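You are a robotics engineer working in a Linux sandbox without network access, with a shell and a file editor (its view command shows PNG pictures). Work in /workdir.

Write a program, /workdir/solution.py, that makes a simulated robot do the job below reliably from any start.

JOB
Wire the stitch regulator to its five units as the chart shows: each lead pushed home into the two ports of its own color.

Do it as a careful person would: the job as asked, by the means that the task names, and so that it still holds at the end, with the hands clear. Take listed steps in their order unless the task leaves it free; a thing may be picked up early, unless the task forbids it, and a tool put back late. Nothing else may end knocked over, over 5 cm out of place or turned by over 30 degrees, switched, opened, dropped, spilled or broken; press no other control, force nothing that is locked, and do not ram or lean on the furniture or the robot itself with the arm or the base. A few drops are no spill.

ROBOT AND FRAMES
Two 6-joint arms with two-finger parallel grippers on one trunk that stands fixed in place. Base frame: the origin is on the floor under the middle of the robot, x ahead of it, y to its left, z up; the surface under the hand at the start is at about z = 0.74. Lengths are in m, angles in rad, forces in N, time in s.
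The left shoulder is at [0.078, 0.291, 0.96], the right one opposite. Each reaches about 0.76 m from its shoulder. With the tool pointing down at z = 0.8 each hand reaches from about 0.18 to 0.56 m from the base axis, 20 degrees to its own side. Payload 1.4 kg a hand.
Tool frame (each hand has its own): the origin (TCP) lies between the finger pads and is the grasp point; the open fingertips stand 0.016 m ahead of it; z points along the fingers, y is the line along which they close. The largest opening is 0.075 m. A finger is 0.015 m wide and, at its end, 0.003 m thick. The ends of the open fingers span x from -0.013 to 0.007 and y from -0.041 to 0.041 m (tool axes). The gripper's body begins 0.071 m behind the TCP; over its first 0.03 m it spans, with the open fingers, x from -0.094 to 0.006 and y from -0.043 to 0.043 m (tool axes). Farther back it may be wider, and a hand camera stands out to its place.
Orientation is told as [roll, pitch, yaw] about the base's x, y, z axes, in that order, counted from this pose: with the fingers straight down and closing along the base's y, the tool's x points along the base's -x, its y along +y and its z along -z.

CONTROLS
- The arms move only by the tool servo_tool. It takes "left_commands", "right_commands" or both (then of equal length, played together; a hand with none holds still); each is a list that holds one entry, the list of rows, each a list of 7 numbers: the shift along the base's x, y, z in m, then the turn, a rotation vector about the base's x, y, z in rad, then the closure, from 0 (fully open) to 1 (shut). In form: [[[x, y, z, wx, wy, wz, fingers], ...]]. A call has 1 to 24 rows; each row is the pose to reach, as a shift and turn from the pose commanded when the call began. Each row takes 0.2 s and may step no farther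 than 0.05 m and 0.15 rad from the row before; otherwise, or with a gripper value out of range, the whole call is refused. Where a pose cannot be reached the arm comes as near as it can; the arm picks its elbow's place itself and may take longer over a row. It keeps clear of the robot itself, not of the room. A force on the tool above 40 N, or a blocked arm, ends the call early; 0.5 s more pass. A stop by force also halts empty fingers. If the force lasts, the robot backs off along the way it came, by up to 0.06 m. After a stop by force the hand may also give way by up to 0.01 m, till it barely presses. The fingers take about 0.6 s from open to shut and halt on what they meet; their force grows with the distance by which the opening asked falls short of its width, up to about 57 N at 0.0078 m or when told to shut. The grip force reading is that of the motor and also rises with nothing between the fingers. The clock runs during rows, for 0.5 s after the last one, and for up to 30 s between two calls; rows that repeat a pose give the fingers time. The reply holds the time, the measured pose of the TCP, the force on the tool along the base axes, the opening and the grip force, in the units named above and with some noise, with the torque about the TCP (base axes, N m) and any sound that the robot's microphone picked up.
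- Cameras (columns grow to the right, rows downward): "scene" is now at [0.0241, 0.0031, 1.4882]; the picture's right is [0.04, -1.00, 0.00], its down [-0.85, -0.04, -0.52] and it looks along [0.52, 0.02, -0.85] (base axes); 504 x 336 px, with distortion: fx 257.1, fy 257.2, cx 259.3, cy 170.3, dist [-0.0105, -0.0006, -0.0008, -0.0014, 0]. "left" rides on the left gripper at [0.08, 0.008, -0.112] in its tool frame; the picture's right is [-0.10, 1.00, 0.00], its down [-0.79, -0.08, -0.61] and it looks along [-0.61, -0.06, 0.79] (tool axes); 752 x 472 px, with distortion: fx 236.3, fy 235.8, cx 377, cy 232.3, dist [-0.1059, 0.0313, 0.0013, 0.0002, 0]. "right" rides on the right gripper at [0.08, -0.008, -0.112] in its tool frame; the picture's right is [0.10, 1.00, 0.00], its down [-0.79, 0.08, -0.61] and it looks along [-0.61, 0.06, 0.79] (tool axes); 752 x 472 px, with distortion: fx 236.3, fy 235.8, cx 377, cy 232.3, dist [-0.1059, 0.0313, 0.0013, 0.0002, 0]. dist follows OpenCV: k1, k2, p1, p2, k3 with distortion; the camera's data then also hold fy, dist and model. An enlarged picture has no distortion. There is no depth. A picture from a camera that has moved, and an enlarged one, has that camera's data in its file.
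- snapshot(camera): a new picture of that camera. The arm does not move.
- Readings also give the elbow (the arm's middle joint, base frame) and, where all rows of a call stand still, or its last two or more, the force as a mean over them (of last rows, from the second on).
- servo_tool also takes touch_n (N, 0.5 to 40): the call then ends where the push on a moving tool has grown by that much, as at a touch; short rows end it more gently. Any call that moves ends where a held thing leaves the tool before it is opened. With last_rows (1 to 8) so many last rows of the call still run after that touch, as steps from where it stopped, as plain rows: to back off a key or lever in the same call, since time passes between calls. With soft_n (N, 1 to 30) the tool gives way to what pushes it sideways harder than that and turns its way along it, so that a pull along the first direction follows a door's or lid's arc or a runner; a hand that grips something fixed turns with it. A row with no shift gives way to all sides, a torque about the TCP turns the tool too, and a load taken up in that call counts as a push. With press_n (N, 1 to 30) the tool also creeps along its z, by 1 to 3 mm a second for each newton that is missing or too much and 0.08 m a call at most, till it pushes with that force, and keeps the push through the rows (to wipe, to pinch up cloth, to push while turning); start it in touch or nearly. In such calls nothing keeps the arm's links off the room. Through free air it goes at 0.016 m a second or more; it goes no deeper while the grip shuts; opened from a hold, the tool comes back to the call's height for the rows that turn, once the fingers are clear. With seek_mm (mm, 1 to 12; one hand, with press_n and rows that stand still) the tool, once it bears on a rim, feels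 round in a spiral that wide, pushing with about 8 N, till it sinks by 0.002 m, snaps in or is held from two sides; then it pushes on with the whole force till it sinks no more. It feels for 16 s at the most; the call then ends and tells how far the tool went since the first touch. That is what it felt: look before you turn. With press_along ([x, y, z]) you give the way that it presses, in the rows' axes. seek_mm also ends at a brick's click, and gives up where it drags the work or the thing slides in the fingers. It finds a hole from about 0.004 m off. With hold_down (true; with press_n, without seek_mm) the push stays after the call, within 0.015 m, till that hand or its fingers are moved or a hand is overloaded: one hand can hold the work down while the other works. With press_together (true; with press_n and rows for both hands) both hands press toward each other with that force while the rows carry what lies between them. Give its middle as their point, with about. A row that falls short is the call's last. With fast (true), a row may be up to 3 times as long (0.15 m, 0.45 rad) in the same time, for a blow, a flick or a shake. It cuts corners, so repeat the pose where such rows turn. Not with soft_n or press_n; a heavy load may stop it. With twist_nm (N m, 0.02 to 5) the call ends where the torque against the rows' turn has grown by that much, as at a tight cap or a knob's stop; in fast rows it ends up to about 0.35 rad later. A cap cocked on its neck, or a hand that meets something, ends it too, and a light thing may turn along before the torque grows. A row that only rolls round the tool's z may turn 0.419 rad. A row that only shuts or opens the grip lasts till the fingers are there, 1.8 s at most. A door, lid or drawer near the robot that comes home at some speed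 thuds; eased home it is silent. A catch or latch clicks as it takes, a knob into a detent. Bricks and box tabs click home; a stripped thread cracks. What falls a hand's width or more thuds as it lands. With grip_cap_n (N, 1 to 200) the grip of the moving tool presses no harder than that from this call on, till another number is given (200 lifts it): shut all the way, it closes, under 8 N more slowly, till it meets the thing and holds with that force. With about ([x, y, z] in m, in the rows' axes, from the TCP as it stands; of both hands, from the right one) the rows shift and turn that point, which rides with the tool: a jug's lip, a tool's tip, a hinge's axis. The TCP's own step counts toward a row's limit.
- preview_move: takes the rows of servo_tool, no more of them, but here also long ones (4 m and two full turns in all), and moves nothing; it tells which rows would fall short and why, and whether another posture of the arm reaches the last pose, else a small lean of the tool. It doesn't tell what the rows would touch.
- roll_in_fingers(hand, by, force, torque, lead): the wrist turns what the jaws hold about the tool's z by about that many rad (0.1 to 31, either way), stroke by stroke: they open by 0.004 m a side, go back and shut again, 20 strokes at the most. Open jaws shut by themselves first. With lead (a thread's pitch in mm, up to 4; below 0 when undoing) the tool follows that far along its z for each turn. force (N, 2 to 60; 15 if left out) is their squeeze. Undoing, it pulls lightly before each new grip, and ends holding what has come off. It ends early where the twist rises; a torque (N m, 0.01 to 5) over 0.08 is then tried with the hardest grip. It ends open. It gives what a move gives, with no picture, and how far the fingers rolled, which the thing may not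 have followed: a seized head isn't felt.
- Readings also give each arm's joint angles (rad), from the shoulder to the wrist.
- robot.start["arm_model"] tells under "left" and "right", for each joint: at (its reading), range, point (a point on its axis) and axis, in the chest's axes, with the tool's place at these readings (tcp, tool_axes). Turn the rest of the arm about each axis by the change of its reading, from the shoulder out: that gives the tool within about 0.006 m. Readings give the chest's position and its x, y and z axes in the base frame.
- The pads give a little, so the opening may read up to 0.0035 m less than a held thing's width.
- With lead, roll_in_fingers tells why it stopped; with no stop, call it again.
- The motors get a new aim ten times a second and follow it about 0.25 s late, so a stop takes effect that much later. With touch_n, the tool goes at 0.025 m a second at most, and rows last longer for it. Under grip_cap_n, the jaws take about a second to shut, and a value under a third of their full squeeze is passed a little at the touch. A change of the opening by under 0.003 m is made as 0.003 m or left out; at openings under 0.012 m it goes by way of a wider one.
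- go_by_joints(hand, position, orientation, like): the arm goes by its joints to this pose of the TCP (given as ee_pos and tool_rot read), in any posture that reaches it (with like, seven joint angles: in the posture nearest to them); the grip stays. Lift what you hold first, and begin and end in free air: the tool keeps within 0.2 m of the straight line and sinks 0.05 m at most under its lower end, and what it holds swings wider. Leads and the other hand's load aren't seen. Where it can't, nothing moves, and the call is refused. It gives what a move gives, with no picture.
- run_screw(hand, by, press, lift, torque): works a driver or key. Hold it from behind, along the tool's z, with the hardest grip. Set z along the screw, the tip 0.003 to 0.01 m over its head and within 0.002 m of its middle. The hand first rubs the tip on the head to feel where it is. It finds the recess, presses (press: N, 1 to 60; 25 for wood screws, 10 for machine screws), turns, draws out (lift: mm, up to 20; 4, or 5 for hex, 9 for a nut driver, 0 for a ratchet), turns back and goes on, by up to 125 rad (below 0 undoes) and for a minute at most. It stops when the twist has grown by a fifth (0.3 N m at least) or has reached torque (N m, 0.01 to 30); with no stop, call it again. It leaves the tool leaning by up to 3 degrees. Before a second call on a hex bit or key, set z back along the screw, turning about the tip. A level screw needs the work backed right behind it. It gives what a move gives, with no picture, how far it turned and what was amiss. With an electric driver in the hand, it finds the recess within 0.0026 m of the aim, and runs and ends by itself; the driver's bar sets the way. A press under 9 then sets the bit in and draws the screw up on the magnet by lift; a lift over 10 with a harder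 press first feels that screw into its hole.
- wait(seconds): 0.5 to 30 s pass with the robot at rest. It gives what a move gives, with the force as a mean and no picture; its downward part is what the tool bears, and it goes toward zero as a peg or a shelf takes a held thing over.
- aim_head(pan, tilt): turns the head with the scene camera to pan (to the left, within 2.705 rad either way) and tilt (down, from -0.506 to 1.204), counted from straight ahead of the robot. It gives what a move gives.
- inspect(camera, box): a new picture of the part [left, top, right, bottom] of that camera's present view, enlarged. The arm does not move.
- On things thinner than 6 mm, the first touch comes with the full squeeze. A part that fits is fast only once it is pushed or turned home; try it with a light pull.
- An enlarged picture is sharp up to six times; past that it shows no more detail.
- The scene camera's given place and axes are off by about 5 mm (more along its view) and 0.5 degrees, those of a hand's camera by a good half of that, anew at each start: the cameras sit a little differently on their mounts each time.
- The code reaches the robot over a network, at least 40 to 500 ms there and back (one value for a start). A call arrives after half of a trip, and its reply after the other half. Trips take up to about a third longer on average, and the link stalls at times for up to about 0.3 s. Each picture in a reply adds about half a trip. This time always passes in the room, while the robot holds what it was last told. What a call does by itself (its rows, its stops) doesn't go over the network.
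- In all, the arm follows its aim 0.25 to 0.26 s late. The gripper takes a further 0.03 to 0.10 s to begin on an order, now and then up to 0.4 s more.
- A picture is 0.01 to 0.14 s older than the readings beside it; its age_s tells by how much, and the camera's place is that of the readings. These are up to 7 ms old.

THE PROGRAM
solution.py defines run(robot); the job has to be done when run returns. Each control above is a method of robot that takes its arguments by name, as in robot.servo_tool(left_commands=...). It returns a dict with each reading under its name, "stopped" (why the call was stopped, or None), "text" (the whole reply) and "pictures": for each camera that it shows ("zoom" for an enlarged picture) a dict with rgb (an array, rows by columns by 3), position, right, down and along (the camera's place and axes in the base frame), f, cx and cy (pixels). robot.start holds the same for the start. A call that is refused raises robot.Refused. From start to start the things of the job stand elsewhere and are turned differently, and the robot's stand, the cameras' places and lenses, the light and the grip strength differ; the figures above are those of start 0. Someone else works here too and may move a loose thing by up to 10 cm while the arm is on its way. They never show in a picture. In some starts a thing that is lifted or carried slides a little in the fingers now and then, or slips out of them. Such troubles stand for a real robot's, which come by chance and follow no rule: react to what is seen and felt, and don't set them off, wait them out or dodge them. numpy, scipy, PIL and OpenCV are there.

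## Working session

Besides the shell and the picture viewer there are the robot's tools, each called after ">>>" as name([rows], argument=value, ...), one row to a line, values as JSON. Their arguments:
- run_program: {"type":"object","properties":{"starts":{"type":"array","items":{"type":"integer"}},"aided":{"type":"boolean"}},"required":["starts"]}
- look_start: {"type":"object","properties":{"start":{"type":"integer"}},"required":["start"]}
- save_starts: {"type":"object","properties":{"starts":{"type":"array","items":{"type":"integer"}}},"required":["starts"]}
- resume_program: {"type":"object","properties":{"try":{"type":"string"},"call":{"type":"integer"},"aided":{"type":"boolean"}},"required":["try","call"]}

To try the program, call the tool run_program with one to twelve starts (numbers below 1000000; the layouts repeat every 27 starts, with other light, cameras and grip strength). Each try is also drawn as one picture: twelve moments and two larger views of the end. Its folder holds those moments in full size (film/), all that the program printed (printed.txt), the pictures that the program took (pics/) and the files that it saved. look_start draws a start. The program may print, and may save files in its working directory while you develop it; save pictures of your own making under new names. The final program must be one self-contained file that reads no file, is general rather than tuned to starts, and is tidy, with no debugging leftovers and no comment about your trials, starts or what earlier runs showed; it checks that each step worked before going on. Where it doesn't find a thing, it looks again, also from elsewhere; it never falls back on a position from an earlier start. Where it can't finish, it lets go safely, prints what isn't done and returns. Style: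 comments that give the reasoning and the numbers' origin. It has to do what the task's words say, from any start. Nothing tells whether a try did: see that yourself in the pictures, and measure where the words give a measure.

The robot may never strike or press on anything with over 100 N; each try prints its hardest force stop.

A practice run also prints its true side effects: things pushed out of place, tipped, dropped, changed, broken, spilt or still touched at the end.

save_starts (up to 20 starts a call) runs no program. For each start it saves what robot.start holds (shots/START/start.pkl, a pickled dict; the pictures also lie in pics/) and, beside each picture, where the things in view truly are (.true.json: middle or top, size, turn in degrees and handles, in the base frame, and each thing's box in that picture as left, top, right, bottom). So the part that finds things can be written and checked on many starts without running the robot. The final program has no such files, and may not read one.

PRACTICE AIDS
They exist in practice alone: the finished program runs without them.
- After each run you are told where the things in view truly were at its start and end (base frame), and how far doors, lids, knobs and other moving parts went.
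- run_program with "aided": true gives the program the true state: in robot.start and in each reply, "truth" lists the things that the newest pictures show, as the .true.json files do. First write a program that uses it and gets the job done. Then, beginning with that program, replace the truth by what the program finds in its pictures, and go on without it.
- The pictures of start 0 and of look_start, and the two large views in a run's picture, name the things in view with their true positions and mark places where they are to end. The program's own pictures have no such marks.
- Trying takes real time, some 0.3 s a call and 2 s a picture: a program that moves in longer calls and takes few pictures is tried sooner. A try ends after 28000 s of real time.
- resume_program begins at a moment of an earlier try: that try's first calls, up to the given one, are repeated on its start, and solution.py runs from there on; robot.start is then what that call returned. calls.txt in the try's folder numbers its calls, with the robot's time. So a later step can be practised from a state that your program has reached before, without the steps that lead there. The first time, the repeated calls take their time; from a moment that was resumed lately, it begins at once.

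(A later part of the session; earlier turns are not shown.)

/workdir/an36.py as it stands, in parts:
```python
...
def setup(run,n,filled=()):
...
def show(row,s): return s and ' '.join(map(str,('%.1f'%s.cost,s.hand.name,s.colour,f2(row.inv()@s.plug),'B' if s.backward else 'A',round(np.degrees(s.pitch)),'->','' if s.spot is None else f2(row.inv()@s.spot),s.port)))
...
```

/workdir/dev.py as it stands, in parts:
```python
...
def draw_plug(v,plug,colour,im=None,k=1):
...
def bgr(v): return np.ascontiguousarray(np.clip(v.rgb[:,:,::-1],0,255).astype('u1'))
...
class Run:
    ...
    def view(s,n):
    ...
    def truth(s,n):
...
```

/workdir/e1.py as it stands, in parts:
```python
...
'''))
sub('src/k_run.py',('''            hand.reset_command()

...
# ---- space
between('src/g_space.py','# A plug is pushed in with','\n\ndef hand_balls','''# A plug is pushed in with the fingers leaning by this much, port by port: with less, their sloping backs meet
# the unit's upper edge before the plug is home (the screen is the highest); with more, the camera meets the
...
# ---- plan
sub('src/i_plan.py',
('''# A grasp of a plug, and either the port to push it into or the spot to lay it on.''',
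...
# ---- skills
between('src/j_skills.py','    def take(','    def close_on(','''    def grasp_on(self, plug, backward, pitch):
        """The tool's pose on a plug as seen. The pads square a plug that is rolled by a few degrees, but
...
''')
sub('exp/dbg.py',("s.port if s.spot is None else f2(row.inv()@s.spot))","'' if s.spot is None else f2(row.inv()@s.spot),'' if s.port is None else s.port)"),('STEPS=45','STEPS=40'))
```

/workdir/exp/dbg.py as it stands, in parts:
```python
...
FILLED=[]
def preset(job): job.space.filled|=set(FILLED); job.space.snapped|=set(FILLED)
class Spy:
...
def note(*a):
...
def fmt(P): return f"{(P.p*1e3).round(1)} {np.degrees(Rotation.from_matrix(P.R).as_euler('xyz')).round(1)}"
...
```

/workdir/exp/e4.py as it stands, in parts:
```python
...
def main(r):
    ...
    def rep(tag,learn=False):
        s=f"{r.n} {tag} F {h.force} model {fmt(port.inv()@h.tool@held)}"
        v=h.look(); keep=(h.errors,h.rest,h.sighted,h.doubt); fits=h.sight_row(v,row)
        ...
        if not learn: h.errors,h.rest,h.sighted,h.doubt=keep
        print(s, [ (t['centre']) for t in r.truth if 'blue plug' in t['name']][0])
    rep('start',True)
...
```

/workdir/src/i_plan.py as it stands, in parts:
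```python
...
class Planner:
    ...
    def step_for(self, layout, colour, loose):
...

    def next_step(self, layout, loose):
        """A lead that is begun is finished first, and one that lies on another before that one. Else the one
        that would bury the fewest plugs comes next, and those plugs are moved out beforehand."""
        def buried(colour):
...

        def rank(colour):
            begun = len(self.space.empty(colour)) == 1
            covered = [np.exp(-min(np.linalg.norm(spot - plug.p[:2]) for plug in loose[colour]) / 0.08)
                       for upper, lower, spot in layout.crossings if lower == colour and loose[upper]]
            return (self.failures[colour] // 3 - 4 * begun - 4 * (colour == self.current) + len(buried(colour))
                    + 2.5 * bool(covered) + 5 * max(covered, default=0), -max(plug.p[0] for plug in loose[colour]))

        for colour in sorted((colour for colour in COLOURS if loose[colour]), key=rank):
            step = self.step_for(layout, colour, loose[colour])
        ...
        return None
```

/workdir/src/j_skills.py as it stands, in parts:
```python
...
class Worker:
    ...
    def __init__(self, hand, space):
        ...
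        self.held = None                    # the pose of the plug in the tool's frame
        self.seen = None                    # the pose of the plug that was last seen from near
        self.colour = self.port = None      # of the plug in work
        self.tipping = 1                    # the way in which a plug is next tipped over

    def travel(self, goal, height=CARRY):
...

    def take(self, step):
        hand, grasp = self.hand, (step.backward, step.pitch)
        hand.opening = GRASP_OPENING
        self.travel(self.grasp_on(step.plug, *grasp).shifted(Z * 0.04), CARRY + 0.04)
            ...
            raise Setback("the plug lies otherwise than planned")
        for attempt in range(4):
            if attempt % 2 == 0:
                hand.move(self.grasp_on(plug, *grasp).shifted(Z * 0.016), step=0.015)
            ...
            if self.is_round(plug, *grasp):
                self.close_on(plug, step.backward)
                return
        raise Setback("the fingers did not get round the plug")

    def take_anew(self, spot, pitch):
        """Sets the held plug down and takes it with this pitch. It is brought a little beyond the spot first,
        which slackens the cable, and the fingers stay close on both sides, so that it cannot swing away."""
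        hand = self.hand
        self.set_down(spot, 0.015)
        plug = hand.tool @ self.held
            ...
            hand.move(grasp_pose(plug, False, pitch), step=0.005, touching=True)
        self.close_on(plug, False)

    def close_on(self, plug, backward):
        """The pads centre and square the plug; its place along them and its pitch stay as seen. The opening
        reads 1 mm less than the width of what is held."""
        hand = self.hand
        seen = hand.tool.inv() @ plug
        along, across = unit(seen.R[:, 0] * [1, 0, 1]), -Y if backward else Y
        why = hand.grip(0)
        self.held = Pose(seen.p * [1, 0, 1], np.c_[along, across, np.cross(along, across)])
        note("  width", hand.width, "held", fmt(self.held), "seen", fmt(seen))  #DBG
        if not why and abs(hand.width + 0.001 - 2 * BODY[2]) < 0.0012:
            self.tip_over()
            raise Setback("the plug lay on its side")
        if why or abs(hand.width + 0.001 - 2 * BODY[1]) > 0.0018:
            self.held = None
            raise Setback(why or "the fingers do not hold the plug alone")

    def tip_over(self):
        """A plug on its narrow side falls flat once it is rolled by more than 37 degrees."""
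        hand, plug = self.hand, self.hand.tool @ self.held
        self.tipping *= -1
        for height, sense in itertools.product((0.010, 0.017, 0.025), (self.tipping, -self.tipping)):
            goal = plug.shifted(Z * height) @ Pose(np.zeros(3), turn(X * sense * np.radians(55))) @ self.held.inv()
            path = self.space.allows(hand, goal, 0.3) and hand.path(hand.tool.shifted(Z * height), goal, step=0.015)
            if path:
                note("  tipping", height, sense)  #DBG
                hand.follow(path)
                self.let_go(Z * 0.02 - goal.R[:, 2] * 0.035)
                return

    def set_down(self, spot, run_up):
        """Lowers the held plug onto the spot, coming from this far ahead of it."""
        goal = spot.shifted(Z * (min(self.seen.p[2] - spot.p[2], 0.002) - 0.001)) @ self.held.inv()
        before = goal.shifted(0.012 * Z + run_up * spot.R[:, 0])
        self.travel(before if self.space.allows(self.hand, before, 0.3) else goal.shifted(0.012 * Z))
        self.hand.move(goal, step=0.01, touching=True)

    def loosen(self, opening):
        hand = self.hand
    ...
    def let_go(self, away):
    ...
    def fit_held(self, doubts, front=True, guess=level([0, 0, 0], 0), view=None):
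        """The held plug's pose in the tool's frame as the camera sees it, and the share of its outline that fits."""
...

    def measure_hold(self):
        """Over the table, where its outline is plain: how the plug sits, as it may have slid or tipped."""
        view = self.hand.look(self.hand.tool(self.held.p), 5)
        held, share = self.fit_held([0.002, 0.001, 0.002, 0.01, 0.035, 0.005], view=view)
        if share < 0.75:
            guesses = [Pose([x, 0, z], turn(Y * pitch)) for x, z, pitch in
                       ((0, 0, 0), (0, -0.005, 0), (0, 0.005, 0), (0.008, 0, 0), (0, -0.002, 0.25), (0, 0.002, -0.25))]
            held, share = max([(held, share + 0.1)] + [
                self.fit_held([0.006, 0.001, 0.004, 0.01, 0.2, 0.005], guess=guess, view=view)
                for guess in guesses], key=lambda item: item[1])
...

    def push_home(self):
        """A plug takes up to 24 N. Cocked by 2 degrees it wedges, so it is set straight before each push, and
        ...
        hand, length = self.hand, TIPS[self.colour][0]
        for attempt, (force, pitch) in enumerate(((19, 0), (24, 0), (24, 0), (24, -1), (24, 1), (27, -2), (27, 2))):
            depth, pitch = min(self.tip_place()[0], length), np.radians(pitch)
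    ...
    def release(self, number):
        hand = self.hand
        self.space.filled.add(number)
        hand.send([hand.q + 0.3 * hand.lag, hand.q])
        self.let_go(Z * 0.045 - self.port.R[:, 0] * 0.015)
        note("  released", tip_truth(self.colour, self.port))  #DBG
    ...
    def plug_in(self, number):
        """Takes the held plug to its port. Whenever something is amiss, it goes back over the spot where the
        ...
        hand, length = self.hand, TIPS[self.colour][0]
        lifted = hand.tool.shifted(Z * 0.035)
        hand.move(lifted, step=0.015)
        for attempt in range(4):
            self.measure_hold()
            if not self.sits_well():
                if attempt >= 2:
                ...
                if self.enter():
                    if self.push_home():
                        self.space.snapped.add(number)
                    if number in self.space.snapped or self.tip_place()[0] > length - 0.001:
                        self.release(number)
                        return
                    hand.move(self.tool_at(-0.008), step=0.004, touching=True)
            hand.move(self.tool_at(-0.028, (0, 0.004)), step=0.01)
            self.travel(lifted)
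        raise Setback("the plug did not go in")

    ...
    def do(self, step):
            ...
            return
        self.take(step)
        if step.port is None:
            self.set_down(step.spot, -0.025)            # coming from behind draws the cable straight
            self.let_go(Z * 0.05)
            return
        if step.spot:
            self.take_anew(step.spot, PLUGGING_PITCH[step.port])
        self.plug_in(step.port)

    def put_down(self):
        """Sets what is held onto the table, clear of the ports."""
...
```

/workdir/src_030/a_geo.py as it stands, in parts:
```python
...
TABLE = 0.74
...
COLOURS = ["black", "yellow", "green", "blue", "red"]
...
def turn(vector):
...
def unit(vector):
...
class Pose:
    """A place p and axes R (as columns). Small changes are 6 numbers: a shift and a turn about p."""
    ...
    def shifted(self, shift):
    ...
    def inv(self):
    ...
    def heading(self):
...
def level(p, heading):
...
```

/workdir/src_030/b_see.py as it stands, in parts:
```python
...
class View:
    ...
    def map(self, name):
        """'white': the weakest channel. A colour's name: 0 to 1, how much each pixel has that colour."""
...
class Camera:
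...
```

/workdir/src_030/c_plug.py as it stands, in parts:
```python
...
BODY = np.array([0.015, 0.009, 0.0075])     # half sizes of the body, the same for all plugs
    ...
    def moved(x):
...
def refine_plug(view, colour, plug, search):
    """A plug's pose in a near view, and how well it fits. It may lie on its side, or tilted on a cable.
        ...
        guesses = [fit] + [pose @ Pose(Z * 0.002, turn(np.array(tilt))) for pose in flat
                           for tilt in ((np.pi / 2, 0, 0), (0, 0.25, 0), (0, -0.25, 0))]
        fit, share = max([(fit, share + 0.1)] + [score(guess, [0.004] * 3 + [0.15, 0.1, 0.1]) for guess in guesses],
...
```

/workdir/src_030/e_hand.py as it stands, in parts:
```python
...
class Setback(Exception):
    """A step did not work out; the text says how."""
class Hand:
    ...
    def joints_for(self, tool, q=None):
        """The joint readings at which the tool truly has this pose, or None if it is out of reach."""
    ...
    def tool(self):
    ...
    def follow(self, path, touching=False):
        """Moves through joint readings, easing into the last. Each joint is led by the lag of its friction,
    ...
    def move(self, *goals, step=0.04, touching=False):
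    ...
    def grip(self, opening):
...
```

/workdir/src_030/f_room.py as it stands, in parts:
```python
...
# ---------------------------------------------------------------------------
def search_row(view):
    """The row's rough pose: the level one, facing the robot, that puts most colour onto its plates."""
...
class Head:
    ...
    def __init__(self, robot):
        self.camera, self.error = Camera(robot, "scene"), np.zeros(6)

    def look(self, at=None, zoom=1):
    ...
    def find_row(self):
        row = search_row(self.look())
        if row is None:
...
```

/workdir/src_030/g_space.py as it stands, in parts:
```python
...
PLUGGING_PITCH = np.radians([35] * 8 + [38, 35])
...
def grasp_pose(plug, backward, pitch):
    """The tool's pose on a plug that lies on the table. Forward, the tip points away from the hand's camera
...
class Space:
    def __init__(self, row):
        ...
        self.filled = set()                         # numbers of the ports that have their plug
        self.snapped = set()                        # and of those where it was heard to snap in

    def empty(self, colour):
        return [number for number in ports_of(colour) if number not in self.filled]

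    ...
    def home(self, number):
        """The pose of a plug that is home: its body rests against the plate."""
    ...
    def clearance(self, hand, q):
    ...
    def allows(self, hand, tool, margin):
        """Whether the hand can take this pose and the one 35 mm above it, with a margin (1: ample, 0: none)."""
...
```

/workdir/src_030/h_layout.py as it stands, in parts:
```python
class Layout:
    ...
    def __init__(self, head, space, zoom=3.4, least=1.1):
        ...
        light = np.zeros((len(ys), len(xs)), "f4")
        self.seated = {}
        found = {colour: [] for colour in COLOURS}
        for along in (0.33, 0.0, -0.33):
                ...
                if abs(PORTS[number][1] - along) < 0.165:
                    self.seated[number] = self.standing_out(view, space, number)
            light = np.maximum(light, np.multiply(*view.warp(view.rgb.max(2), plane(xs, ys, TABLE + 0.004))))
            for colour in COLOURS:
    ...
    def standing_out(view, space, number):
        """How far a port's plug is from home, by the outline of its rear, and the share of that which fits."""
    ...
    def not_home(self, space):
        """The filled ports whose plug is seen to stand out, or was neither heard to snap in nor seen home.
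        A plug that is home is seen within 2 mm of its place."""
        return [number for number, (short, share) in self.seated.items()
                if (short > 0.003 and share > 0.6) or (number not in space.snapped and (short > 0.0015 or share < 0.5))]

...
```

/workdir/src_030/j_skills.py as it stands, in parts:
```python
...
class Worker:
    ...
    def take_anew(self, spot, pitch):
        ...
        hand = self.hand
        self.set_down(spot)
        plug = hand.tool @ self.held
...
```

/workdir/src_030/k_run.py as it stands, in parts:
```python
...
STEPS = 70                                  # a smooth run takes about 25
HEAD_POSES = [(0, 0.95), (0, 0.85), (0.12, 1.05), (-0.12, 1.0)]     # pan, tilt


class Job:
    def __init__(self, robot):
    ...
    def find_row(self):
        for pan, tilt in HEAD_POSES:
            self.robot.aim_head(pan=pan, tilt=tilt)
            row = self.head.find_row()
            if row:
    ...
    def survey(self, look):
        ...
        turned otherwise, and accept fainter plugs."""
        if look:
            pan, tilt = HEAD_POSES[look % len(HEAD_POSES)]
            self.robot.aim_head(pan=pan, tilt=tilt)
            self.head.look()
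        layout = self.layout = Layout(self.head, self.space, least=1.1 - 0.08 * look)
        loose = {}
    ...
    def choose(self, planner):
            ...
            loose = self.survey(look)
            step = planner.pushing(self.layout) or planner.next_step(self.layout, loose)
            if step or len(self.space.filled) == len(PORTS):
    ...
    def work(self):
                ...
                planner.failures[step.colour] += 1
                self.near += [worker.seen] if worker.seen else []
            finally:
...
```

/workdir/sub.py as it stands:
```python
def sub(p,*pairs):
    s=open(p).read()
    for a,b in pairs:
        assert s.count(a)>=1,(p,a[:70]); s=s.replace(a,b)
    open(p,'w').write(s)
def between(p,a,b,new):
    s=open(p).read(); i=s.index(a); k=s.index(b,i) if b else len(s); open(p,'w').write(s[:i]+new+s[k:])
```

View /workdir/o.png

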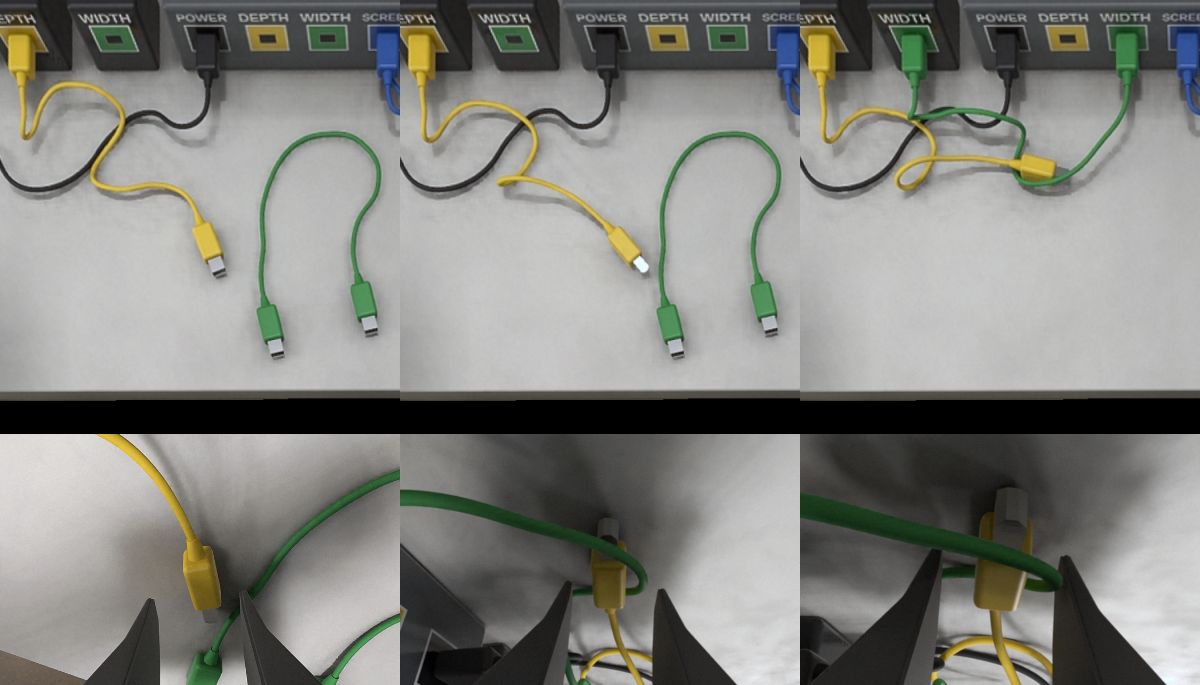

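```bash
cd /workdir; cat an36.py | head -30; awk '$1>=36 && $1<=56' runs/031_start2/notes.txt | grep -v -E 'LAYOUT|SEATED' | cut -c1-150; awk '$1>=409 && $1<=430' runs/031_start5/notes.txt | grep -v -E 'LAYOUT|SEATED' | cut -c1-150;  awk '($1>=291 && $1<=313) || ($1>=505 && $1<=526)' runs/031_start6/notes.txt | grep -v -E 'LAYOUT|SEATED' | cut -c1-150; awk '$1>=264 && $1<=300' runs/031_start2/notes.txt | grep -v -E 'LAYOUT|SEATED' | cut -c1-150
```

```text
import sys,time
from an30 import *
class FakeHead:
    def __init__(s,R,n): s.v=[R.view(k) for k in (n-2,n-1,n)]
    def look(s,*a): return s.v.pop(0)
def setup(run,n,filled=()):
    R=Run(run); k=int(run.split('start')[1]); fr=FR(k if k<14 else 0); H=[Hand(fr,k,fr.start['arm_model'][k]) for k in('left','right')]
    sp=Space(R.row)
    seat=[l for l in R.notes if l.startswith(f'{n} SEATED')]
    if seat: sp.filled={int(w.split(':')[0]) for w in seat[0].split()[2:]}; sp.snapped=set(sp.filled)
    L=Layout(FakeHead(R,n),sp); loose={c:[p for _,p in L.plugs[c][:len(sp.empty(c))]] for c in COLOURS}
    return R,H,sp,L,loose
def f2(P): return f"({P.p[0]*1e3:.0f},{P.p[1]*1e3:.0f} {np.degrees(P.heading())%360:.0f})"
def show(row,s): return s and ' '.join(map(str,('%.1f'%s.cost,s.hand.name,s.colour,f2(row.inv()@s.plug),'B' if s.backward else 'A',round(np.degrees(s.pitch)),'->','' if s.spot is None else f2(row.inv()@s.spot),s.port)))
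if __name__=='__main__':
  for a in sys.argv[1:]:
    run,n=a.split(':'); t=time.time(); R,H,sp,L,loose=setup(run,int(n)); t1=time.time()
    print(a,show(R.row,Planner(H,sp).next_step(L,loose)),round(t1-t,1),round(time.time()-t1,1))
36 STEP 2.2 right blue (-110,-276 273) A 20 -> (-80,-276 316) 8
39   see blue [-111.4 -277.1  -34.4] [ -0.8   2.6 -85.8] 0.89 err [-1. -4. -1.] 0
41   see blue [-110.7 -276.8  -33.4] [ -0.7   4.2 -85.9] 0.97 err [-0. -4. -0.] 0
43   see blue [-110.4 -276.7  -33. ] [ -0.2   4.7 -85.9] 0.91 err [ 0. -3.  0.] 0
43   grasp miss [ 1.4 -2.1  1.2] [-0.3  0.3  1.6]
44   width 0.017 held [-3.4  0.  15.7] [180.  -22.4 180. ] seen [-3.4  2.1 15.7] [-179.9  -22.4 -179.8]
48   grasp miss [-2.4 -0.7 -0.6] [ 1.1  0.7 -0.4]
49   width 0.017 held [-7.2  0.  19.1] [180.  -37.5 180. ] seen [-7.2  0.7 19.1] [-179.8  -37.5 -179.9]
51   hold [-0.8  0.3  6.3] [0.4 3.1 0.1] 0.93 0.017
55   grasp miss [-0.6  0.4 -0.8] [-0.2 -1.1 -1.6]
56   width 0.0115 held [-5.6 -0.  17.9] [180.  -38.2 180. ] seen [-5.6 -0.4 17.9] [ 179.9  -38.2 -179.9]
56 SETBACK the fingers do not hold the plug alone
409 STEP 2.7 left black (-207,287 126) A 3 -> (-207,287 95) 0
412   see black [-207.4  288.9  -37. ] [ -0.2  -0.7 126.4] 0.99 err [-2. -2. -2.] 180
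414   see black [-206.8  289.3  -35.4] [  0.2  -1.5 126.2] 0.99 err [-1. -2. -0.] 180
416   see black [-206.3  288.8  -34.9] [  0.   -1.5 126.2] 0.91 err [-1. -2.  0.] 180
416   grasp miss [ 1.1  3.8 -1.9] [1.7 0.6 1.7]
417   width 0.0171 held [-3.8 -0.  11. ] [180.   -1.3 180. ] seen [-3.8 -3.9 11. ] [179.4  -1.3 179.8]
421   grasp miss [ 0.6 -1.1 -1. ] [-1.8  1.4 -0.1]
422   width 0.0171 held [-5.1  0.  16.5] [180.  -34.8 180. ] seen [-5.1  1.1 16.5] [ 179.9  -34.8 -179.7]
424   hold [-13.5  -0.7   1.1] [-0.7 -1.1  0.7] 0.97 0.0171
428   grasp miss [7.8 3.4 3.3] [ 1.8 -1.7 -0.3]
430   width 0.0 held [ 2.5 -0.  16. ] [180. -37. 180.] seen [ 2.5 -3.3 16. ] [179.7 -37.  179.6]
430 SETBACK the fingers do not hold the plug alone
291 STEP 2.9 right blue (-119,-216 286) A 20 -> (-149,-246 304) 8
294   see blue [-124.6 -207.5  -19.8] [ -4.   10.6 -73.2] 0.61 err [-11.   6.  11.] 0
296   see blue [-123.5 -210.   -21. ] [ -3.8  10.9 -73.1] 0.69 err [-9.  3. 10.] 0
298   see blue [-123.9 -210.3  -22.1] [ -3.6  10.8 -73.1] 0.67 err [-10.   3.   9.] 0
298   grasp miss [0.  1.2 0.9] [-0.3  1.1  0.1]
299   width 0.0 held [-5.1 -0.  15.8] [180.  -22.7 180. ] seen [-5.1 -1.2 15.8] [ 176.1  -22.7 -180. ]
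299 SETBACK the fingers do not hold the plug alone
305 STEP 4.4 right blue (-127,-218 289) A 20 -> (-157,-248 307) 8
308   see blue [-133.7 -206.4  -18.8] [ -2.5  -0.1 -69. ] 0.65 err [-13.   9.  12.] 0
310   see blue [-133.6 -207.4  -19.8] [ -0.3  14.9 -69. ] 0.58 err [-13.   8.  11.] 0
312   see blue [-132.6 -210.   -20.8] [ -0.8  15.4 -69.4] 0.68 err [-12.   5.  10.] -0
312   grasp miss [-2.  -0.3 -0.6] [0.2 0.6 1.5]
313   width 0.0 held [-7.4  0.  14.8] [180.  -27.5 180. ] seen [-7.4  0.2 14.8] [ 178.9  -27.5 -179.7]
313 SETBACK the fingers do not hold the plug alone
505 STEP 2.5 left green (-182,-48 200) A 3 -> (-171,-24 240) 5
509   see green [-184.7  -54.2  -34.5] [   0.1    0.5 -160.8] 0.98 err [-9. -6.  1.] -0
511   see green [-185.3  -54.7  -34.4] [   0.7    0.2 -161.2] 1.0 err [-9. -7.  1.] -1
513   see green [-185.1  -54.4  -33.9] [   0.9    0.2 -161. ] 0.9 err [-9. -6.  1.] -1
513   grasp miss [ 0.4 -0.5  0.2] [0.2 0.9 1.7]
514   width 0.0169 held [-4.4  0.  13.2] [180.   -3.3 180. ] seen [-4.4  0.6 13.2] [-178.9   -3.3  179.4]
518   grasp miss [-0.2  1.3  1. ] [-3.1 -0.1  0.9]
519   width 0.0172 held [-4.5 -0.  18.6] [180.  -34.9 180. ] seen [-4.5 -1.3 18.6] [179.6 -34.9 179.9]
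521   hold [ 2.7 -0.1  6.8] [ 0.9  3.5 -0.1] 0.86 0.0172
525   grasp miss [ 0.2  0.3 -0.1] [ 2.6 -0.5 -0.2]
526   width 0.0051 held [-4.7 -0.  17.5] [180.  -35.6 180. ] seen [-4.7 -0.3 17.5] [-179.9  -35.6 -179.9]
526 SETBACK the fingers do not hold the plug alone
264 STEP 2.6 left black (-170,445 151) A 3 -> (-170,445 114) 3
268   see black [-173.9  448.4  -37.1] [  0.4  -1.1 150.6] 1.0 err [-6.  2. -2.] 1
270   see black [-174.   448.7  -36.2] [  0.9  -2.6 150.5] 0.99 err [-6.  3. -1.] 1
272   see black [-172.3  447.4  -35.4] [  1.1  -3.  150.4] 0.95 err [-4.  2. -0.] 0
272   grasp miss [ 2.5  1.1 -0.2] [0.  1.2 1.1]
273   width 0.017 held [-2.4 -0.  12.6] [180.   -0.8 180. ] seen [-2.4 -1.2 12.6] [-179.4   -0.8 -179.8]
277   grasp miss [ 0.5  0.3 -0.1] [-2.4 -0.6  1.2]
278   width 0.017 held [-4.6 -0.  17.2] [180.  -34.7 180. ] seen [-4.6 -0.3 17.2] [179.9 -34.7 179.8]
280   hold [-9.4  0.2  1.9] [ 0.3 -1.5 -0. ] 1.0 0.017
284   grasp miss [-0.5 -0.7 -0.2] [-2.6  0.   1.2]
285   width 0.017 held [-5.4  0.  17.8] [180.  -35.1 180. ] seen [-5.4  0.7 17.8] [-179.9  -35.1  179.8]
287   hold [-10.4  -0.2   1.4] [-1.  -0.9  0.2] 0.99 0.017
291   grasp miss [-0.1  2.7 -0.9] [-0.8  1.3 -0.5]
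292   width 0.017 held [-5.5 -0.  17. ] [180. -35. 180.] seen [-5.5 -2.8 17. ] [179.6 -35.  179.7]
294   hold [-7.9  0.1  1.6] [-0.2  0.7 -0.1] 0.99 0.017
299   plate [1.5 8.3 1.5] [-0.  -0.4 -0.2] [-4.   1.3 -0.5]  true [1. 9. 2.] -91.0 90
```

```bash
cd /workdir; python3 - <<'E'
from dev import *
ims=[]
for r,ns in (('031_start2',(43,51,280)),('031_start5',(424,)),('031_start6',(294,298,513,521))):
    R=Run(r)
    for n in ns:
        im=cv2.resize(bgr(R.view(n)),(360,226)); cv2.putText(im,f'{r} {n}',(3,14),0,0.5,(255,0,255)); ims.append(im)
cv2.imwrite('o.png',np.vstack([np.hstack(ims[:4]),np.hstack(ims[4:])]))
for r,ns in (('031_start2',(43,51)),('031_start6',(298,513,521))):
    R=Run(r)
    for n in ns: print(r,n,[(t['centre'],t['yaw'],t['tilt']) for t in R.truth(n) if t['name']==('green plug' if n>500 else 'blue plug')])
E
```

```text
031_start2 43 [([0.376, -0.058, 0.747], 107.0, 90), ([0.384, -0.224, 0.749], -176.0, 85)]
031_start2 51 [([0.376, -0.058, 0.747], 102.0, 90), ([0.423, -0.234, 0.782], -130.0, 92)]
031_start6 298 [([0.479, 0.05, 0.782], -90.0, 90), ([0.374, -0.114, 0.751], -163.0, 90)]
031_start6 513 [([0.481, 0.278, 0.782], -90.0, 91), ([0.311, 0.051, 0.747], 110.0, 90)]
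031_start6 521 [([0.481, 0.278, 0.782], -90.0, 91), ([0.315, 0.072, 0.78], 142.0, 90)]
```

View /workdir/o.png

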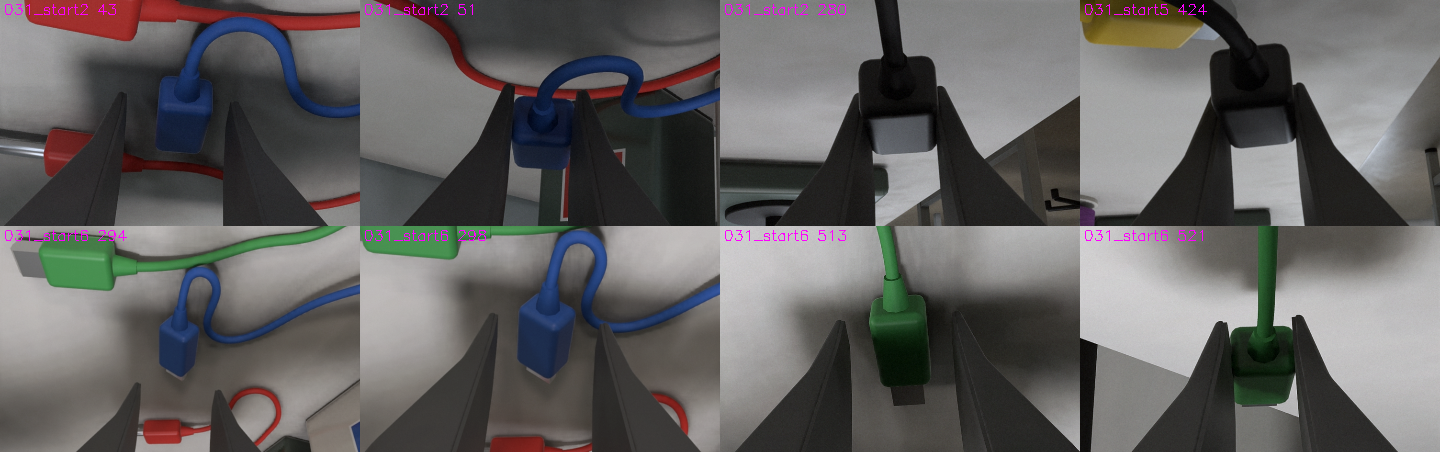

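```bash
cd /workdir; grep -E '^(425|440|475) LAYOUT' runs/031_start7/notes.txt | cut -c1-250; python3 - <<'E'
from an36 import *
R,H,sp,L,loose=setup('031_start7',440)
print(np.degrees(H[0].limits).round())
P=Planner(H,sp); print({c:len(v) for c,v in loose.items()})
print(show(R.row,P.step_for(L,'yellow',loose['yellow'])) if loose['yellow'] else None)
# tipping feasibility
plug=R.row@level([-0.160,0.088,-0.031],np.radians(221))
for hand in H:
  for back in (False,True):
    for pitch in (3,20,35):
        g=grasp_pose(plug,back,np.radians(pitch))
        if not sp.allows(hand,g,0.3): continue
        held=g.inv()@plug; out=[]
        for sense in (1,-1):
            for yaw in (0,30,-30,60,-60):
                for h in (0.01,0.025):
                    goal=Pose(plug.p+Z*h,turn(Z*np.radians(yaw))@plug.R@turn(X*sense*np.radians(55)))@held.inv()
                    q=hand.joints_for(goal)
                    if sp.allows(hand,goal,0.3): out.append((sense,yaw,h)); break
        print(hand.name,back,pitch,out)
E
```

```text
425 LAYOUT t=802 yel:(-140,89 226)1.4 gre:(-225,53 194)1.8(-205,-28 193)1.8 yel>bla bla>blu
440 LAYOUT t=834 yel:(-139,89 224)1.4 gre:(-224,53 194)1.8(-205,-28 193)1.8 yel>bla bla>blu
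475 LAYOUT t=902 yel:(-139,89 225)1.5 gre:(-223,51 194)1.8 gre>bla gre>bla gre>bla gre>yel bla>blu
[[-148.  173.]
 [ -88.  118.]
 [   2.  175.]
 [ -88.   88.]
 [   2.  178.]
 [-118.  118.]]
{'black': 0, 'yellow': 1, 'green': 2, 'blue': 0, 'red': 0}
2.3 left yellow (-139,89 226) A 3 -> (-139,119 259) 4
left False 3 [(1, 0, 0.01), (1, 30, 0.01), (1, 60, 0.01)]
left True 3 [(1, 0, 0.01), (1, 30, 0.01), (1, -30, 0.01), (-1, -60, 0.01)]
left True 20 [(1, 0, 0.01), (1, 30, 0.01), (1, -30, 0.01), (1, -60, 0.01), (-1, -60, 0.01)]
left True 35 [(1, 0, 0.025), (1, -30, 0.01), (1, -60, 0.01), (-1, -30, 0.01), (-1, -60, 0.01)]
right True 20 [(1, 30, 0.01), (1, 60, 0.01), (-1, 0, 0.01), (-1, -30, 0.01), (-1, -60, 0.01)]
right True 35 [(1, 0, 0.01), (1, 30, 0.01), (1, 60, 0.01), (-1, 0, 0.01), (-1, -30, 0.01), (-1, -60, 0.01)]
```

```bash
cd /workdir; python3 - <<'E'
import glob,numpy as np
for r in sorted(glob.glob('runs/03[01]*'))+sorted(glob.glob('runs/029*')):
    S={}
    for l in open(r+'/notes.txt'):
        if ' SEATED' in l:
            for w in l.split()[2:]:
                n,v=w.split(':'); S.setdefault(int(n),[]).append(tuple(map(float,v.split('/'))))
    print(r[5:],' '.join(f"{n}:{v[0][0]:+.1f}[{max([a for a,s in v if s>=0.5],default=0)-v[0][0]:.1f}]" for n,v in sorted(S.items())))
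E
```

```text
030_start0 0:-1.6[0.1] 1:+0.5[0.1] 2:-0.6[0.0] 3:-0.7[0.4] 4:+0.9[0.1] 5:-0.5[0.2] 6:+0.1[0.0] 7:+0.1[0.0] 8:+0.1[0.0] 9:+0.9[0.0]
030_start1 0:-0.7[0.1] 1:+0.1[0.1] 2:-0.5[0.0] 3:-0.9[0.0] 4:+0.7[0.3] 5:-1.0[0.0] 6:-0.9[0.7] 7:-0.5[0.1] 8:-0.2[0.1] 9:+0.8[0.0]
030_start3 0:-1.4[0.2] 1:+0.1[0.5] 2:-1.0[0.1] 3:-1.2[0.0] 4:+1.8[-1.8] 5:-0.8[0.6] 6:+0.1[0.0] 7:+1.1[0.1] 8:+1.0[0.1] 9:+0.5[0.1]
030_start4 0:-0.7[0.1] 1:+0.6[0.0] 2:-0.5[0.6] 3:-1.2[0.1] 4:+0.9[0.1] 5:-0.5[0.0] 6:-0.5[0.2] 7:+0.4[0.0] 8:+0.2[0.0] 9:+0.6[0.0]
031_start2 0:-1.3[0.4] 1:+1.8[0.0] 2:-0.9[0.1] 3:-0.9[0.1] 4:+0.7[0.0] 5:-0.7[0.0] 6:-0.5[0.2] 7:+0.1[0.0] 8:-0.2[2.2] 9:+0.8[0.0]
031_start5 0:-0.3[0.0] 1:+0.7[0.0] 2:-0.5[0.1] 3:-0.7[0.1] 4:+0.3[0.3] 5:-1.0[0.5] 6:-0.8[0.3] 7:-0.2[0.1] 8:+0.6[0.2] 9:+0.4[0.0]
031_start6 0:-1.4[0.1] 1:+0.5[0.1] 2:-0.6[0.2] 3:-0.4[0.0] 4:+0.9[0.1] 5:-1.1[0.0] 6:-0.7[0.0] 7:-0.5[2.0] 8:-0.5[0.2] 9:+0.6[0.1]
031_start7 0:-0.6[0.7] 1:+0.3[0.8] 2:+0.0[2.2] 3:-1.2[1.3] 5:-0.8[3.4] 6:-0.7[1.2] 7:-0.1[0.7] 8:+0.1[1.1] 9:+0.5[0.9]
029_start0 1:+0.1[0.2] 2:-0.7[0.1] 4:+0.6[0.1] 6:+0.6[0.1] 7:-0.7[0.2] 8:-0.1[0.0] 9:+20.1[3.6]
029_start1 0:-1.3[0.0] 1:+0.3[0.1] 3:-0.7[0.0] 4:+0.8[0.1] 6:-0.6[0.4] 7:-0.2[0.2] 8:-0.0[0.0] 9:+21.5[0.0]
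029_start2 0:-1.1[0.1] 1:+2.2[0.1] 2:-1.5[0.0] 3:-1.5[0.2] 4:+0.1[0.3] 5:-0.9[0.0] 6:-0.8[0.1] 7:+16.2[0.0] 8:-0.5[0.1] 9:+0.3[0.1]
029_start5 0:-0.6[0.3] 1:+0.2[0.0] 2:-0.6[0.1] 3:-0.9[0.2] 4:+0.2[0.2] 5:-0.5[0.0] 6:+0.3[0.0] 7:-0.3[0.3] 8:-0.3[0.2] 9:-0.1[0.2]
```

```bash
cd /workdir; cat > an41.py <<'E'
import re,sys,numpy as np
np.set_printoptions(precision=2,suppress=True,linewidth=200)
TL=dict(black=10,yellow=13,green=13,blue=9,red=30)
def arrs(l): return [np.array(a.split(),float) for a in re.findall(r'\[([^\]]*)\]',l)]
O={}; F={}
for name in sys.argv[1:]:
    recs=[]; homes={}
    for l in open(f'runs/{name}/notes.txt'):
        if ' STEP' in l: colour=l.split()[4]; port=l.split()[-1]
        if 'true' not in l: continue
        for tag in (' plate ',' feel 0 ',' push '):
            if tag in l: a=arrs(l); recs.append((tag,colour,port,a[0],a[1],a[3],float(l.split()[-1]),float(l.split()[-2]),'snap' in l))
        if 'released' in l: homes[port]=arrs(l)[0]
    for i,(tag,colour,port,est,e,true,tilt,yaw,snap) in enumerate(recs):
        if port not in homes: continue
        t=true-homes[port]+[TL[colour],0,0]
        if yaw>0: tilt=180-tilt
        if tag==' feel 0 ':
            O.setdefault(colour,[]).append([*(est-t),e[1]-(90-tilt)])
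            F.setdefault(colour,[]).append('%.1f%s'%(est[0],'' if i+1<len(recs) and recs[i+1][0]==' push ' else '(x %.1f %.1f)'%tuple(est[1:])))
        if tag==' push ' and snap: F.setdefault(colour+' home',[]).append('%.1f'%est[0])
for c,o in O.items(): print(c,len(o),np.mean(o,0),np.std(o,0))
for c in sorted(F): print(c,' '.join(F[c]))
E
python3 an41.py 031_start2 031_start5 031_start6 031_start7
```

```text
blue 9 [ 0.51 -0.26 -0.17 -0.24] [0.79 0.66 0.17 0.5 ]
yellow 9 [-0.17  0.04 -0.01 -0.32] [0.21 0.42 0.23 0.39]
black 9 [ 0.91 -0.32  0.07 -0.4 ] [0.66 0.5  0.23 0.61]
red 8 [ 0.73 -0.3  -0.15 -0.09] [0.5  0.6  0.52 0.73]
green 9 [ 0.19 -0.07  0.17 -0.1 ] [0.3  0.48 0.6  0.48]
black 3.2 2.7 3.2 3.0 3.0 4.3 2.0(x 2.5 -2.1) 4.7 3.1
black home 10.0 9.8 10.0 10.6 9.5 10.3 10.9 9.8
blue 2.1 3.0 4.9 2.2 3.1 0.5(x -1.8 -1.3) 2.7 3.6 2.5
blue home 9.1 9.5 10.1 7.8 9.0 8.5 11.4 9.3
green 7.5 4.3 4.5 2.3 0.6(x 2.3 -2.3) 3.5 3.9 2.9 7.2
green home 13.4 13.6 13.9 14.3 13.0 13.6 12.8 13.8
red 9.8 10.9 11.4 10.4 10.0 10.0 10.2 11.1
red home 30.3 32.1 29.8 29.5 29.9 31.1 30.4 31.5
yellow 0.6(x 2.4 -1.6) 2.1(x 0.5 1.9) 4.5 3.9 4.8 4.2 3.7 6.9 4.8
yellow home 13.3 13.5 14.0 13.7 13.0 13.1 13.1
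```

```bash
cd /workdir; cat > ed.py <<'E'
from sub import *
p='src/j_skills.py'
between(p,'    def close_on(','    def set_down(','''    def close_on(self, plug, backward):
        """The pads centre and square the plug; its place along them and its pitch stay as seen. The opening
        reads 1 mm less than the width of what is held; a cable that is caught as well adds 1.5 mm or more."""
        hand = self.hand
        seen = hand.tool.inv() @ plug
        along, across = unit(seen.R[:, 0] * [1, 0, 1]), -Y if backward else Y
        why = hand.grip(0)
        self.held = Pose(seen.p * [1, 0, 1], np.c_[along, across, np.cross(along, across)])
        note("  width", hand.width, "held", fmt(self.held), "seen", fmt(seen))  #DBG
        flat, on_side = np.abs(hand.width + 0.001 - 2 * BODY[1:]) < 0.0009
        if on_side and not why:
            self.tip_over()
            raise Setback("the plug lay on its side")
        if why or not flat:
            self.held = None
            raise Setback(why or "the fingers do not hold the plug alone")

    def tip_over(self):
        """A plug on its narrow side falls flat once it is rolled by more than 37 degrees. A twist in the cable
        may have stood it up, and would do so again from one of the two sides; so they are tried in turn."""
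        hand, plug = self.hand, self.hand.tool @ self.held
        senses = sorted((1, -1), key=lambda sense: self.space.tippings[self.colour, sense])
        for sense, yaw, height in itertools.product(senses, np.radians([0, 30, -30, 60, -60, 90, -90]), (0.010, 0.017, 0.025)):
            goal = Pose(plug.p + Z * height, turn(Z * yaw) @ plug.R @ turn(X * sense * np.radians(55))) @ self.held.inv()
            away = Z * 0.02 - goal.R[:, 2] * 0.025
            path = (self.space.allows(hand, goal, 0.3) and self.space.allows(hand, goal.shifted(away), 0)
                    and hand.path(hand.tool.shifted(Z * height), goal, step=0.015))
            if path and min(self.space.clearance(hand, q) for q in path) > 0:
                note("  tipping", height, sense, yaw)  #DBG
                self.space.tippings[self.colour, sense] += 1
                hand.follow(path)
                self.let_go(away)
                return

''')
between(p,'    def set_down(','    def loosen(','''    def set_down(self, spot, run_up=0.0):
        """Lowers the held plug onto the spot, coming from this far behind it."""
        goal = spot.shifted(Z * (min(self.seen.p[2] - spot.p[2], 0.002) - 0.001)) @ self.held.inv()
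        before = goal.shifted(0.012 * Z - run_up * spot.R[:, 0])
        self.travel(before if self.space.allows(self.hand, before, 0.3) else goal.shifted(0.012 * Z))
        self.hand.move(goal, step=0.01, touching=True)

''')
sub(p,("self.set_down(step.spot, -0.025)            # coming from behind draws","self.set_down(step.spot, 0.025)             # the run-up draws"),
("self.set_down(spot, 0.015)","self.set_down(spot)"),
('''It is brought a little beyond the spot first,
        which slackens the cable, and the fingers stay close on both sides, so that it cannot swing away."""''',
'''The fingers stay close on both sides, so that
        the cable cannot swing it away meanwhile; it may still push or pull it along them."""'''),
("        self.tipping = 1                    # the way in which a plug is next tipped over\n",""),
("""        self.close_on(plug, False)

    def close_on""","""        self.close_on(plug, False)
        self.lift(0.008, 0.0012)

    def close_on"""),
("""    def measure_hold(self):
        \"\"\"Over the table, where its outline is plain: how the plug sits, as it may have slid or tipped.\"\"\"
        view = self.hand.look(self.hand.tool(self.held.p), 5)
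        held, share = self.fit_held([0.002, 0.001, 0.002, 0.01, 0.035, 0.005], view=view)
""","""    def lift(self, along=0.002, across=0.002):
        self.lifted = self.hand.tool.shifted(Z * 0.035)
        self.hand.move(self.lifted, step=0.015)
        self.measure_hold(along, across)

    def measure_hold(self, along=0.002, across=0.002):
        \"\"\"Over the table, where its outline is plain: how the plug sits, as it may have slid or tipped.
        Given is how far it may be from where it is thought, along and across its length.\"\"\"
        view = self.hand.look(self.hand.tool(self.held.p), 5)
        held, share = self.fit_held([along, 0.001, across, 0.01, 0.035, 0.005], view=view)
"""),
("((0, 0, 0), (0, -0.005, 0), (0, 0.005, 0), (0.008, 0, 0), (0, -0.002, 0.25), (0, 0.002, -0.25))]",
 "((0, 0, 0), (0, -0.005, 0), (0, 0.005, 0), (0.012, 0, 0), (-0.012, 0, 0), (0, -0.002, 0.25), (0, 0.002, -0.25))]"),
("self.fit_held([0.006, 0.001, 0.004, 0.01, 0.2, 0.005], guess","self.fit_held([0.004 + along, 0.001, 2 * across, 0.01, 0.2, 0.005], guess"),
("        self.seen = None   ","        self.lifted = None                  # the tool's pose over the spot where it took that plug\n        self.seen = None   "),
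("""        if step.spot:
            self.take_anew(step.spot, PLUGGING_PITCH[step.port])
""","""        if step.spot:
            self.take_anew(step.spot, PLUGGING_PITCH[step.port])
        else:
            self.lift()
"""),
("""        lifted = hand.tool.shifted(Z * 0.035)
        hand.move(lifted, step=0.015)
        for attempt in range(4):
            self.measure_hold()
""","""        for attempt in range(4):
"""),
("""                lifted = hand.tool.shifted(Z * 0.035)
                hand.move(lifted, step=0.015)
                continue""","""                continue"""),
("""            self.travel(lifted)
""","""            self.travel(self.lifted)
            self.measure_hold()
"""),
("def push_home(self):","def push_home(self, pushes=7):"),
("(27, -2), (27, 2))):","(27, -2), (27, 2))[:pushes]):"),
("""        if self.push_home():
            self.space.snapped.add(number)
        self.release(number)

    def do""","""        if self.push_home(3 if number in self.space.snapped else 7):
            self.space.snapped.add(number)
        self.release(number)

    def do"""),
("""        self.space.filled.add(number)
""","""        self.space.filled.add(number)
        self.space.first_seen[number] = {}
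"""))
sub('src/g_space.py',("heard to snap in\n","""heard to snap in
        self.first_seen = {}                        # by port and pose of the head: how far its plug seemed from home
        self.tippings = Counter()                   # by colour and sense: how often a plug was tipped over
"""))
p='src/h_layout.py'
sub(p,("""        self.seated = {}
""","""        self.seated, self.moved = {}, set()
"""),
("""                    self.seated[number] = self.standing_out(view, space, number)
""","""                    short, share = self.seated[number] = self.standing_out(view, space, number)
                    # From the same pose of the head, a plug that has not moved is seen again within 0.7 mm.
                    if share > 0.5 and short > space.first_seen[number].setdefault(head.aimed, short) + 0.0011:
                        self.moved.add(number)
"""),
('''is seen to stand out, or was neither heard to snap in nor seen home.
        A plug that is home is seen within 2 mm of its place."""
        return [number for number, (short, share) in self.seated.items()
                if (short''','''has been pulled at, is seen to stand out, or was neither heard to snap
        in nor seen home. A plug that is home is seen within 2 mm of its place."""
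        return [number for number, (short, share) in self.seated.items() if number in self.moved
                or (short'''))
p='src/f_room.py'
sub(p,("def search_row(","HEAD_POSES = [(0, 0.95), (0, 0.85), (0.12, 1.05), (-0.12, 1.0)]     # pan, tilt\n\n\ndef search_row("),
("""        self.camera, self.error = Camera(robot, "scene"), np.zeros(6)
""","""        self.robot, self.camera, self.error = robot, Camera(robot, "scene"), np.zeros(6)
        self.aimed = None

    def aim(self, number):
        pose = HEAD_POSES[number % len(HEAD_POSES)]
        if pose != self.aimed:
            self.robot.aim_head(pan=pose[0], tilt=pose[1])
            self.aimed = pose
            self.look()
"""),
("search_row(self.look())","search_row(self.camera.lens)"))
p='src/k_run.py'
sub(p,("HEAD_POSES = [(0, 0.95), (0, 0.85), (0.12, 1.05), (-0.12, 1.0)]     # pan, tilt\n",""),
("""        for pan, tilt in HEAD_POSES:
            self.robot.aim_head(pan=pan, tilt=tilt)
""","""        for number in range(len(HEAD_POSES)):
            self.head.aim(number)
"""),
("""        if look:
            pan, tilt = HEAD_POSES[look % len(HEAD_POSES)]
            self.robot.aim_head(pan=pan, tilt=tilt)
            self.head.look()
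""","""        self.head.aim(look)
"""),
("planner.next_step(self.layout, loose)","planner.next_step(self.layout, loose, look < 2)"),
("self.near += [worker.seen] if worker.seen else []","self.near += [level([*worker.seen.p[:2], TABLE + BODY[2]], worker.seen.heading())] if worker.seen else []"))
p='src/i_plan.py'
sub(p,("def next_step(self, layout, loose):","def next_step(self, layout, loose, insist=False):"),
('''those plugs are moved out beforehand."""''','''those plugs are moved out beforehand. With insist,
        no other lead is turned to while one is half done."""'''),
("""        for colour in sorted((colour for colour in COLOURS if loose[colour]), key=rank):""",
"""        half_done = [colour for colour in COLOURS if len(self.space.empty(colour)) == 1]
        for colour in sorted((colour for colour in insist and half_done or COLOURS if loose[colour]), key=rank):"""),
("            begun = len(self.space.empty(colour)) == 1\n",""),("4 * begun","4 * (colour in half_done)"))
sub('src/c_plug.py',("for tilt in ((np.pi / 2, 0, 0), (0, 0.25, 0), (0, -0.25, 0))]","for tilt in ((np.pi / 2, 0, 0), (0.75, 0, 0), (-0.75, 0, 0), (0, 0.25, 0), (0, -0.25, 0))]"))
sub('exp/dbg.py',("job.space.snapped|=set(FILLED)","job.space.snapped|=set(FILLED); job.space.first_seen={n:{} for n in FILLED}"))
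sub('an36.py',("sp.snapped=set(sp.filled)","sp.snapped=set(sp.filled); sp.first_seen={n:{} for n in sp.filled}"),("class FakeHead:\n","class FakeHead:\n    aimed=0\n"))
E
python3 ed.py; ./b.sh exp/dbg.py; python3 - <<'E'
from dev import *
R=Run('031_start6')
for n,g in ((294,(-119,-216,286)),(308,(-127,-218,289))):
    plug=R.row@level([g[0]/1e3,g[1]/1e3,-0.0345],np.radians(g[2]))
    for k in (n,n+2,n+4):
        v=R.view(k); plug,sh=refine_plug(v,'blue',plug,k==n); t=min([t for t in R.truth(k) if t['name']=='blue plug'],key=lambda t:np.linalg.norm(plug.p-t['centre']))
        print(k,fmt(R.row.inv()@plug),round(sh,2),((plug.p-t['centre'])*1e3).round(),t['yaw'],t['tilt'])
        if k==n+4: cv2.imwrite('o.png',draw_plug(v,plug,'blue'))
E
```

```text
294 [-121.2 -217.   -33.2] [ 35.   -2.5 -72.6] 0.99 [-7. -4. -2.] -163.0 90
296 [-120.2 -217.6  -32.5] [ 35.   -2.4 -73. ] 0.98 [-6. -4. -1.] -163.0 90
298 [-120.7 -217.9  -33.1] [ 35.1  -2.4 -72.8] 0.99 [-6. -5. -2.] -163.0 90
308 [-128.6 -218.3  -32.8] [ 36.4  -2.  -69.1] 1.0 [-7. -3. -2.] -159.0 90
310 [-128.1 -218.3  -32.4] [ 36.   -1.9 -69. ] 0.97 [-7. -3. -1.] -159.0 90
312 [-127.9 -219.1  -32.5] [ 36.2  -2.  -69.3] 0.98 [-7. -4. -1.] -159.0 90
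```

```bash
cd /workdir; cat > ed.py <<'E'
from sub import *
p='src/j_skills.py'
between(p,'    def close_on(','    def tip_over(','''    def close_on(self, plug, backward, anyhow=False):
        """The pads centre and square the plug; its place along them and its pitch stay as seen. The opening
        reads 1 mm less than the width of what is held; a cable that is caught as well adds 1.5 mm or more.
        With anyhow, a plug that is held on its side or by its edges will do. Returns whether it is held flat."""
        hand = self.hand
        seen = hand.tool.inv() @ plug
        along, across = unit(seen.R[:, 0] * [1, 0, 1]), -Y if backward else Y
        why = hand.grip(0)
        note("  width", hand.width, "held", fmt(Pose(seen.p * [1, 0, 1], np.c_[along, across, np.cross(along, across)])), "seen", fmt(seen))  #DBG
        flat, on_side = np.abs(hand.width + 0.001 - 2 * BODY[1:]) < 0.0009
        by_edges = 0.015 < hand.width < 0.0205 and np.abs(seen.R[1, 1:]).min() > np.sin(np.radians(8))
        if why or not (flat or anyhow and (on_side or by_edges)):
            raise Setback(why or "the fingers do not hold the plug alone")
        self.held = Pose(seen.p * [1, 0, 1], np.c_[along, across, np.cross(along, across)])
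        return flat

''')
sub(p,("""                self.close_on(plug, step.backward)
                return
""","""                return self.close_on(plug, step.backward, anyhow=True)
"""),
("    def take(self, step):\n","    def take(self, step):\n        \"\"\"Looks from ever nearer while the fingers come down. Returns whether the plug is held flat.\"\"\"\n"))
between(p,'        self.take(step)\n','    def put_down(','''        flat = self.take(step)
        if step.port is None:
            self.set_down(step.spot, 0.025)             # the run-up draws the cable straight
        if not flat:
            self.tip_over()
        elif step.port is None:
            self.let_go(Z * 0.05)
        else:
            if step.spot:
                self.take_anew(step.spot, PLUGGING_PITCH[step.port])
            else:
                self.lift()
            self.plug_in(step.port)

''')
E
python3 ed.py; ./b.sh exp/dbg.py; sed -n '/def do(/,$p' src/j_skills.py; python3 -m pyflakes solution.py 2>/dev/null | head
```

```text
    def do(self, step):
        self.colour, self.seen = step.colour, None
        self.port = None if step.port is None else self.space.port(step.port)
        self.hand.reset_command()
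        if not self.calibrated:
            self.calibrate()
        if step.port in self.space.filled:
            self.push_again(step.port, step.plug)
            return
        flat = self.take(step)
        if step.port is None:
            self.set_down(step.spot, 0.025)             # the run-up draws the cable straight
        if not flat:
            self.tip_over()
        elif step.port is None:
            self.let_go(Z * 0.05)
        else:
            if step.spot:
                self.take_anew(step.spot, PLUGGING_PITCH[step.port])
            else:
                self.lift()
            self.plug_in(step.port)

    def put_down(self):
        """Sets what is held onto the table, clear of the ports."""
        hand = self.hand
        plug = hand.tool @ self.held
        place = self.row.inv()(plug.p)
        if place[0] > -0.11 and abs(wrap(plug.heading() - self.row.heading())) < 0.5:
            hand.move(hand.tool.shifted(self.row.R[:, 0] * (-0.11 - place[0])), step=0.015, touching=True)
        for short in (0, 0.005, 0.01, 0.02):
            goal = hand.tool.shifted(Z * (TABLE + BODY[2] + short - plug.p[2]))
            if self.space.allows(hand, goal, -0.5):
                hand.move(goal, step=0.015, touching=True)
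                return

    def withdraw(self):
        """From wherever a step ended: lays down what is held, lets go and parks. A stop on the way is
        no reason to stay."""
        hand = self.hand
        with suppress(Setback):
            if self.held and hand.width > 0.008:
                self.put_down()
        with suppress(Setback):
            if hand.opening < GRASP_OPENING:
                self.let_go(Z * 0.05)
        for _ in range(3):
            with suppress(Setback):
                hand.follow(self.space.way_out(hand))
                break
```

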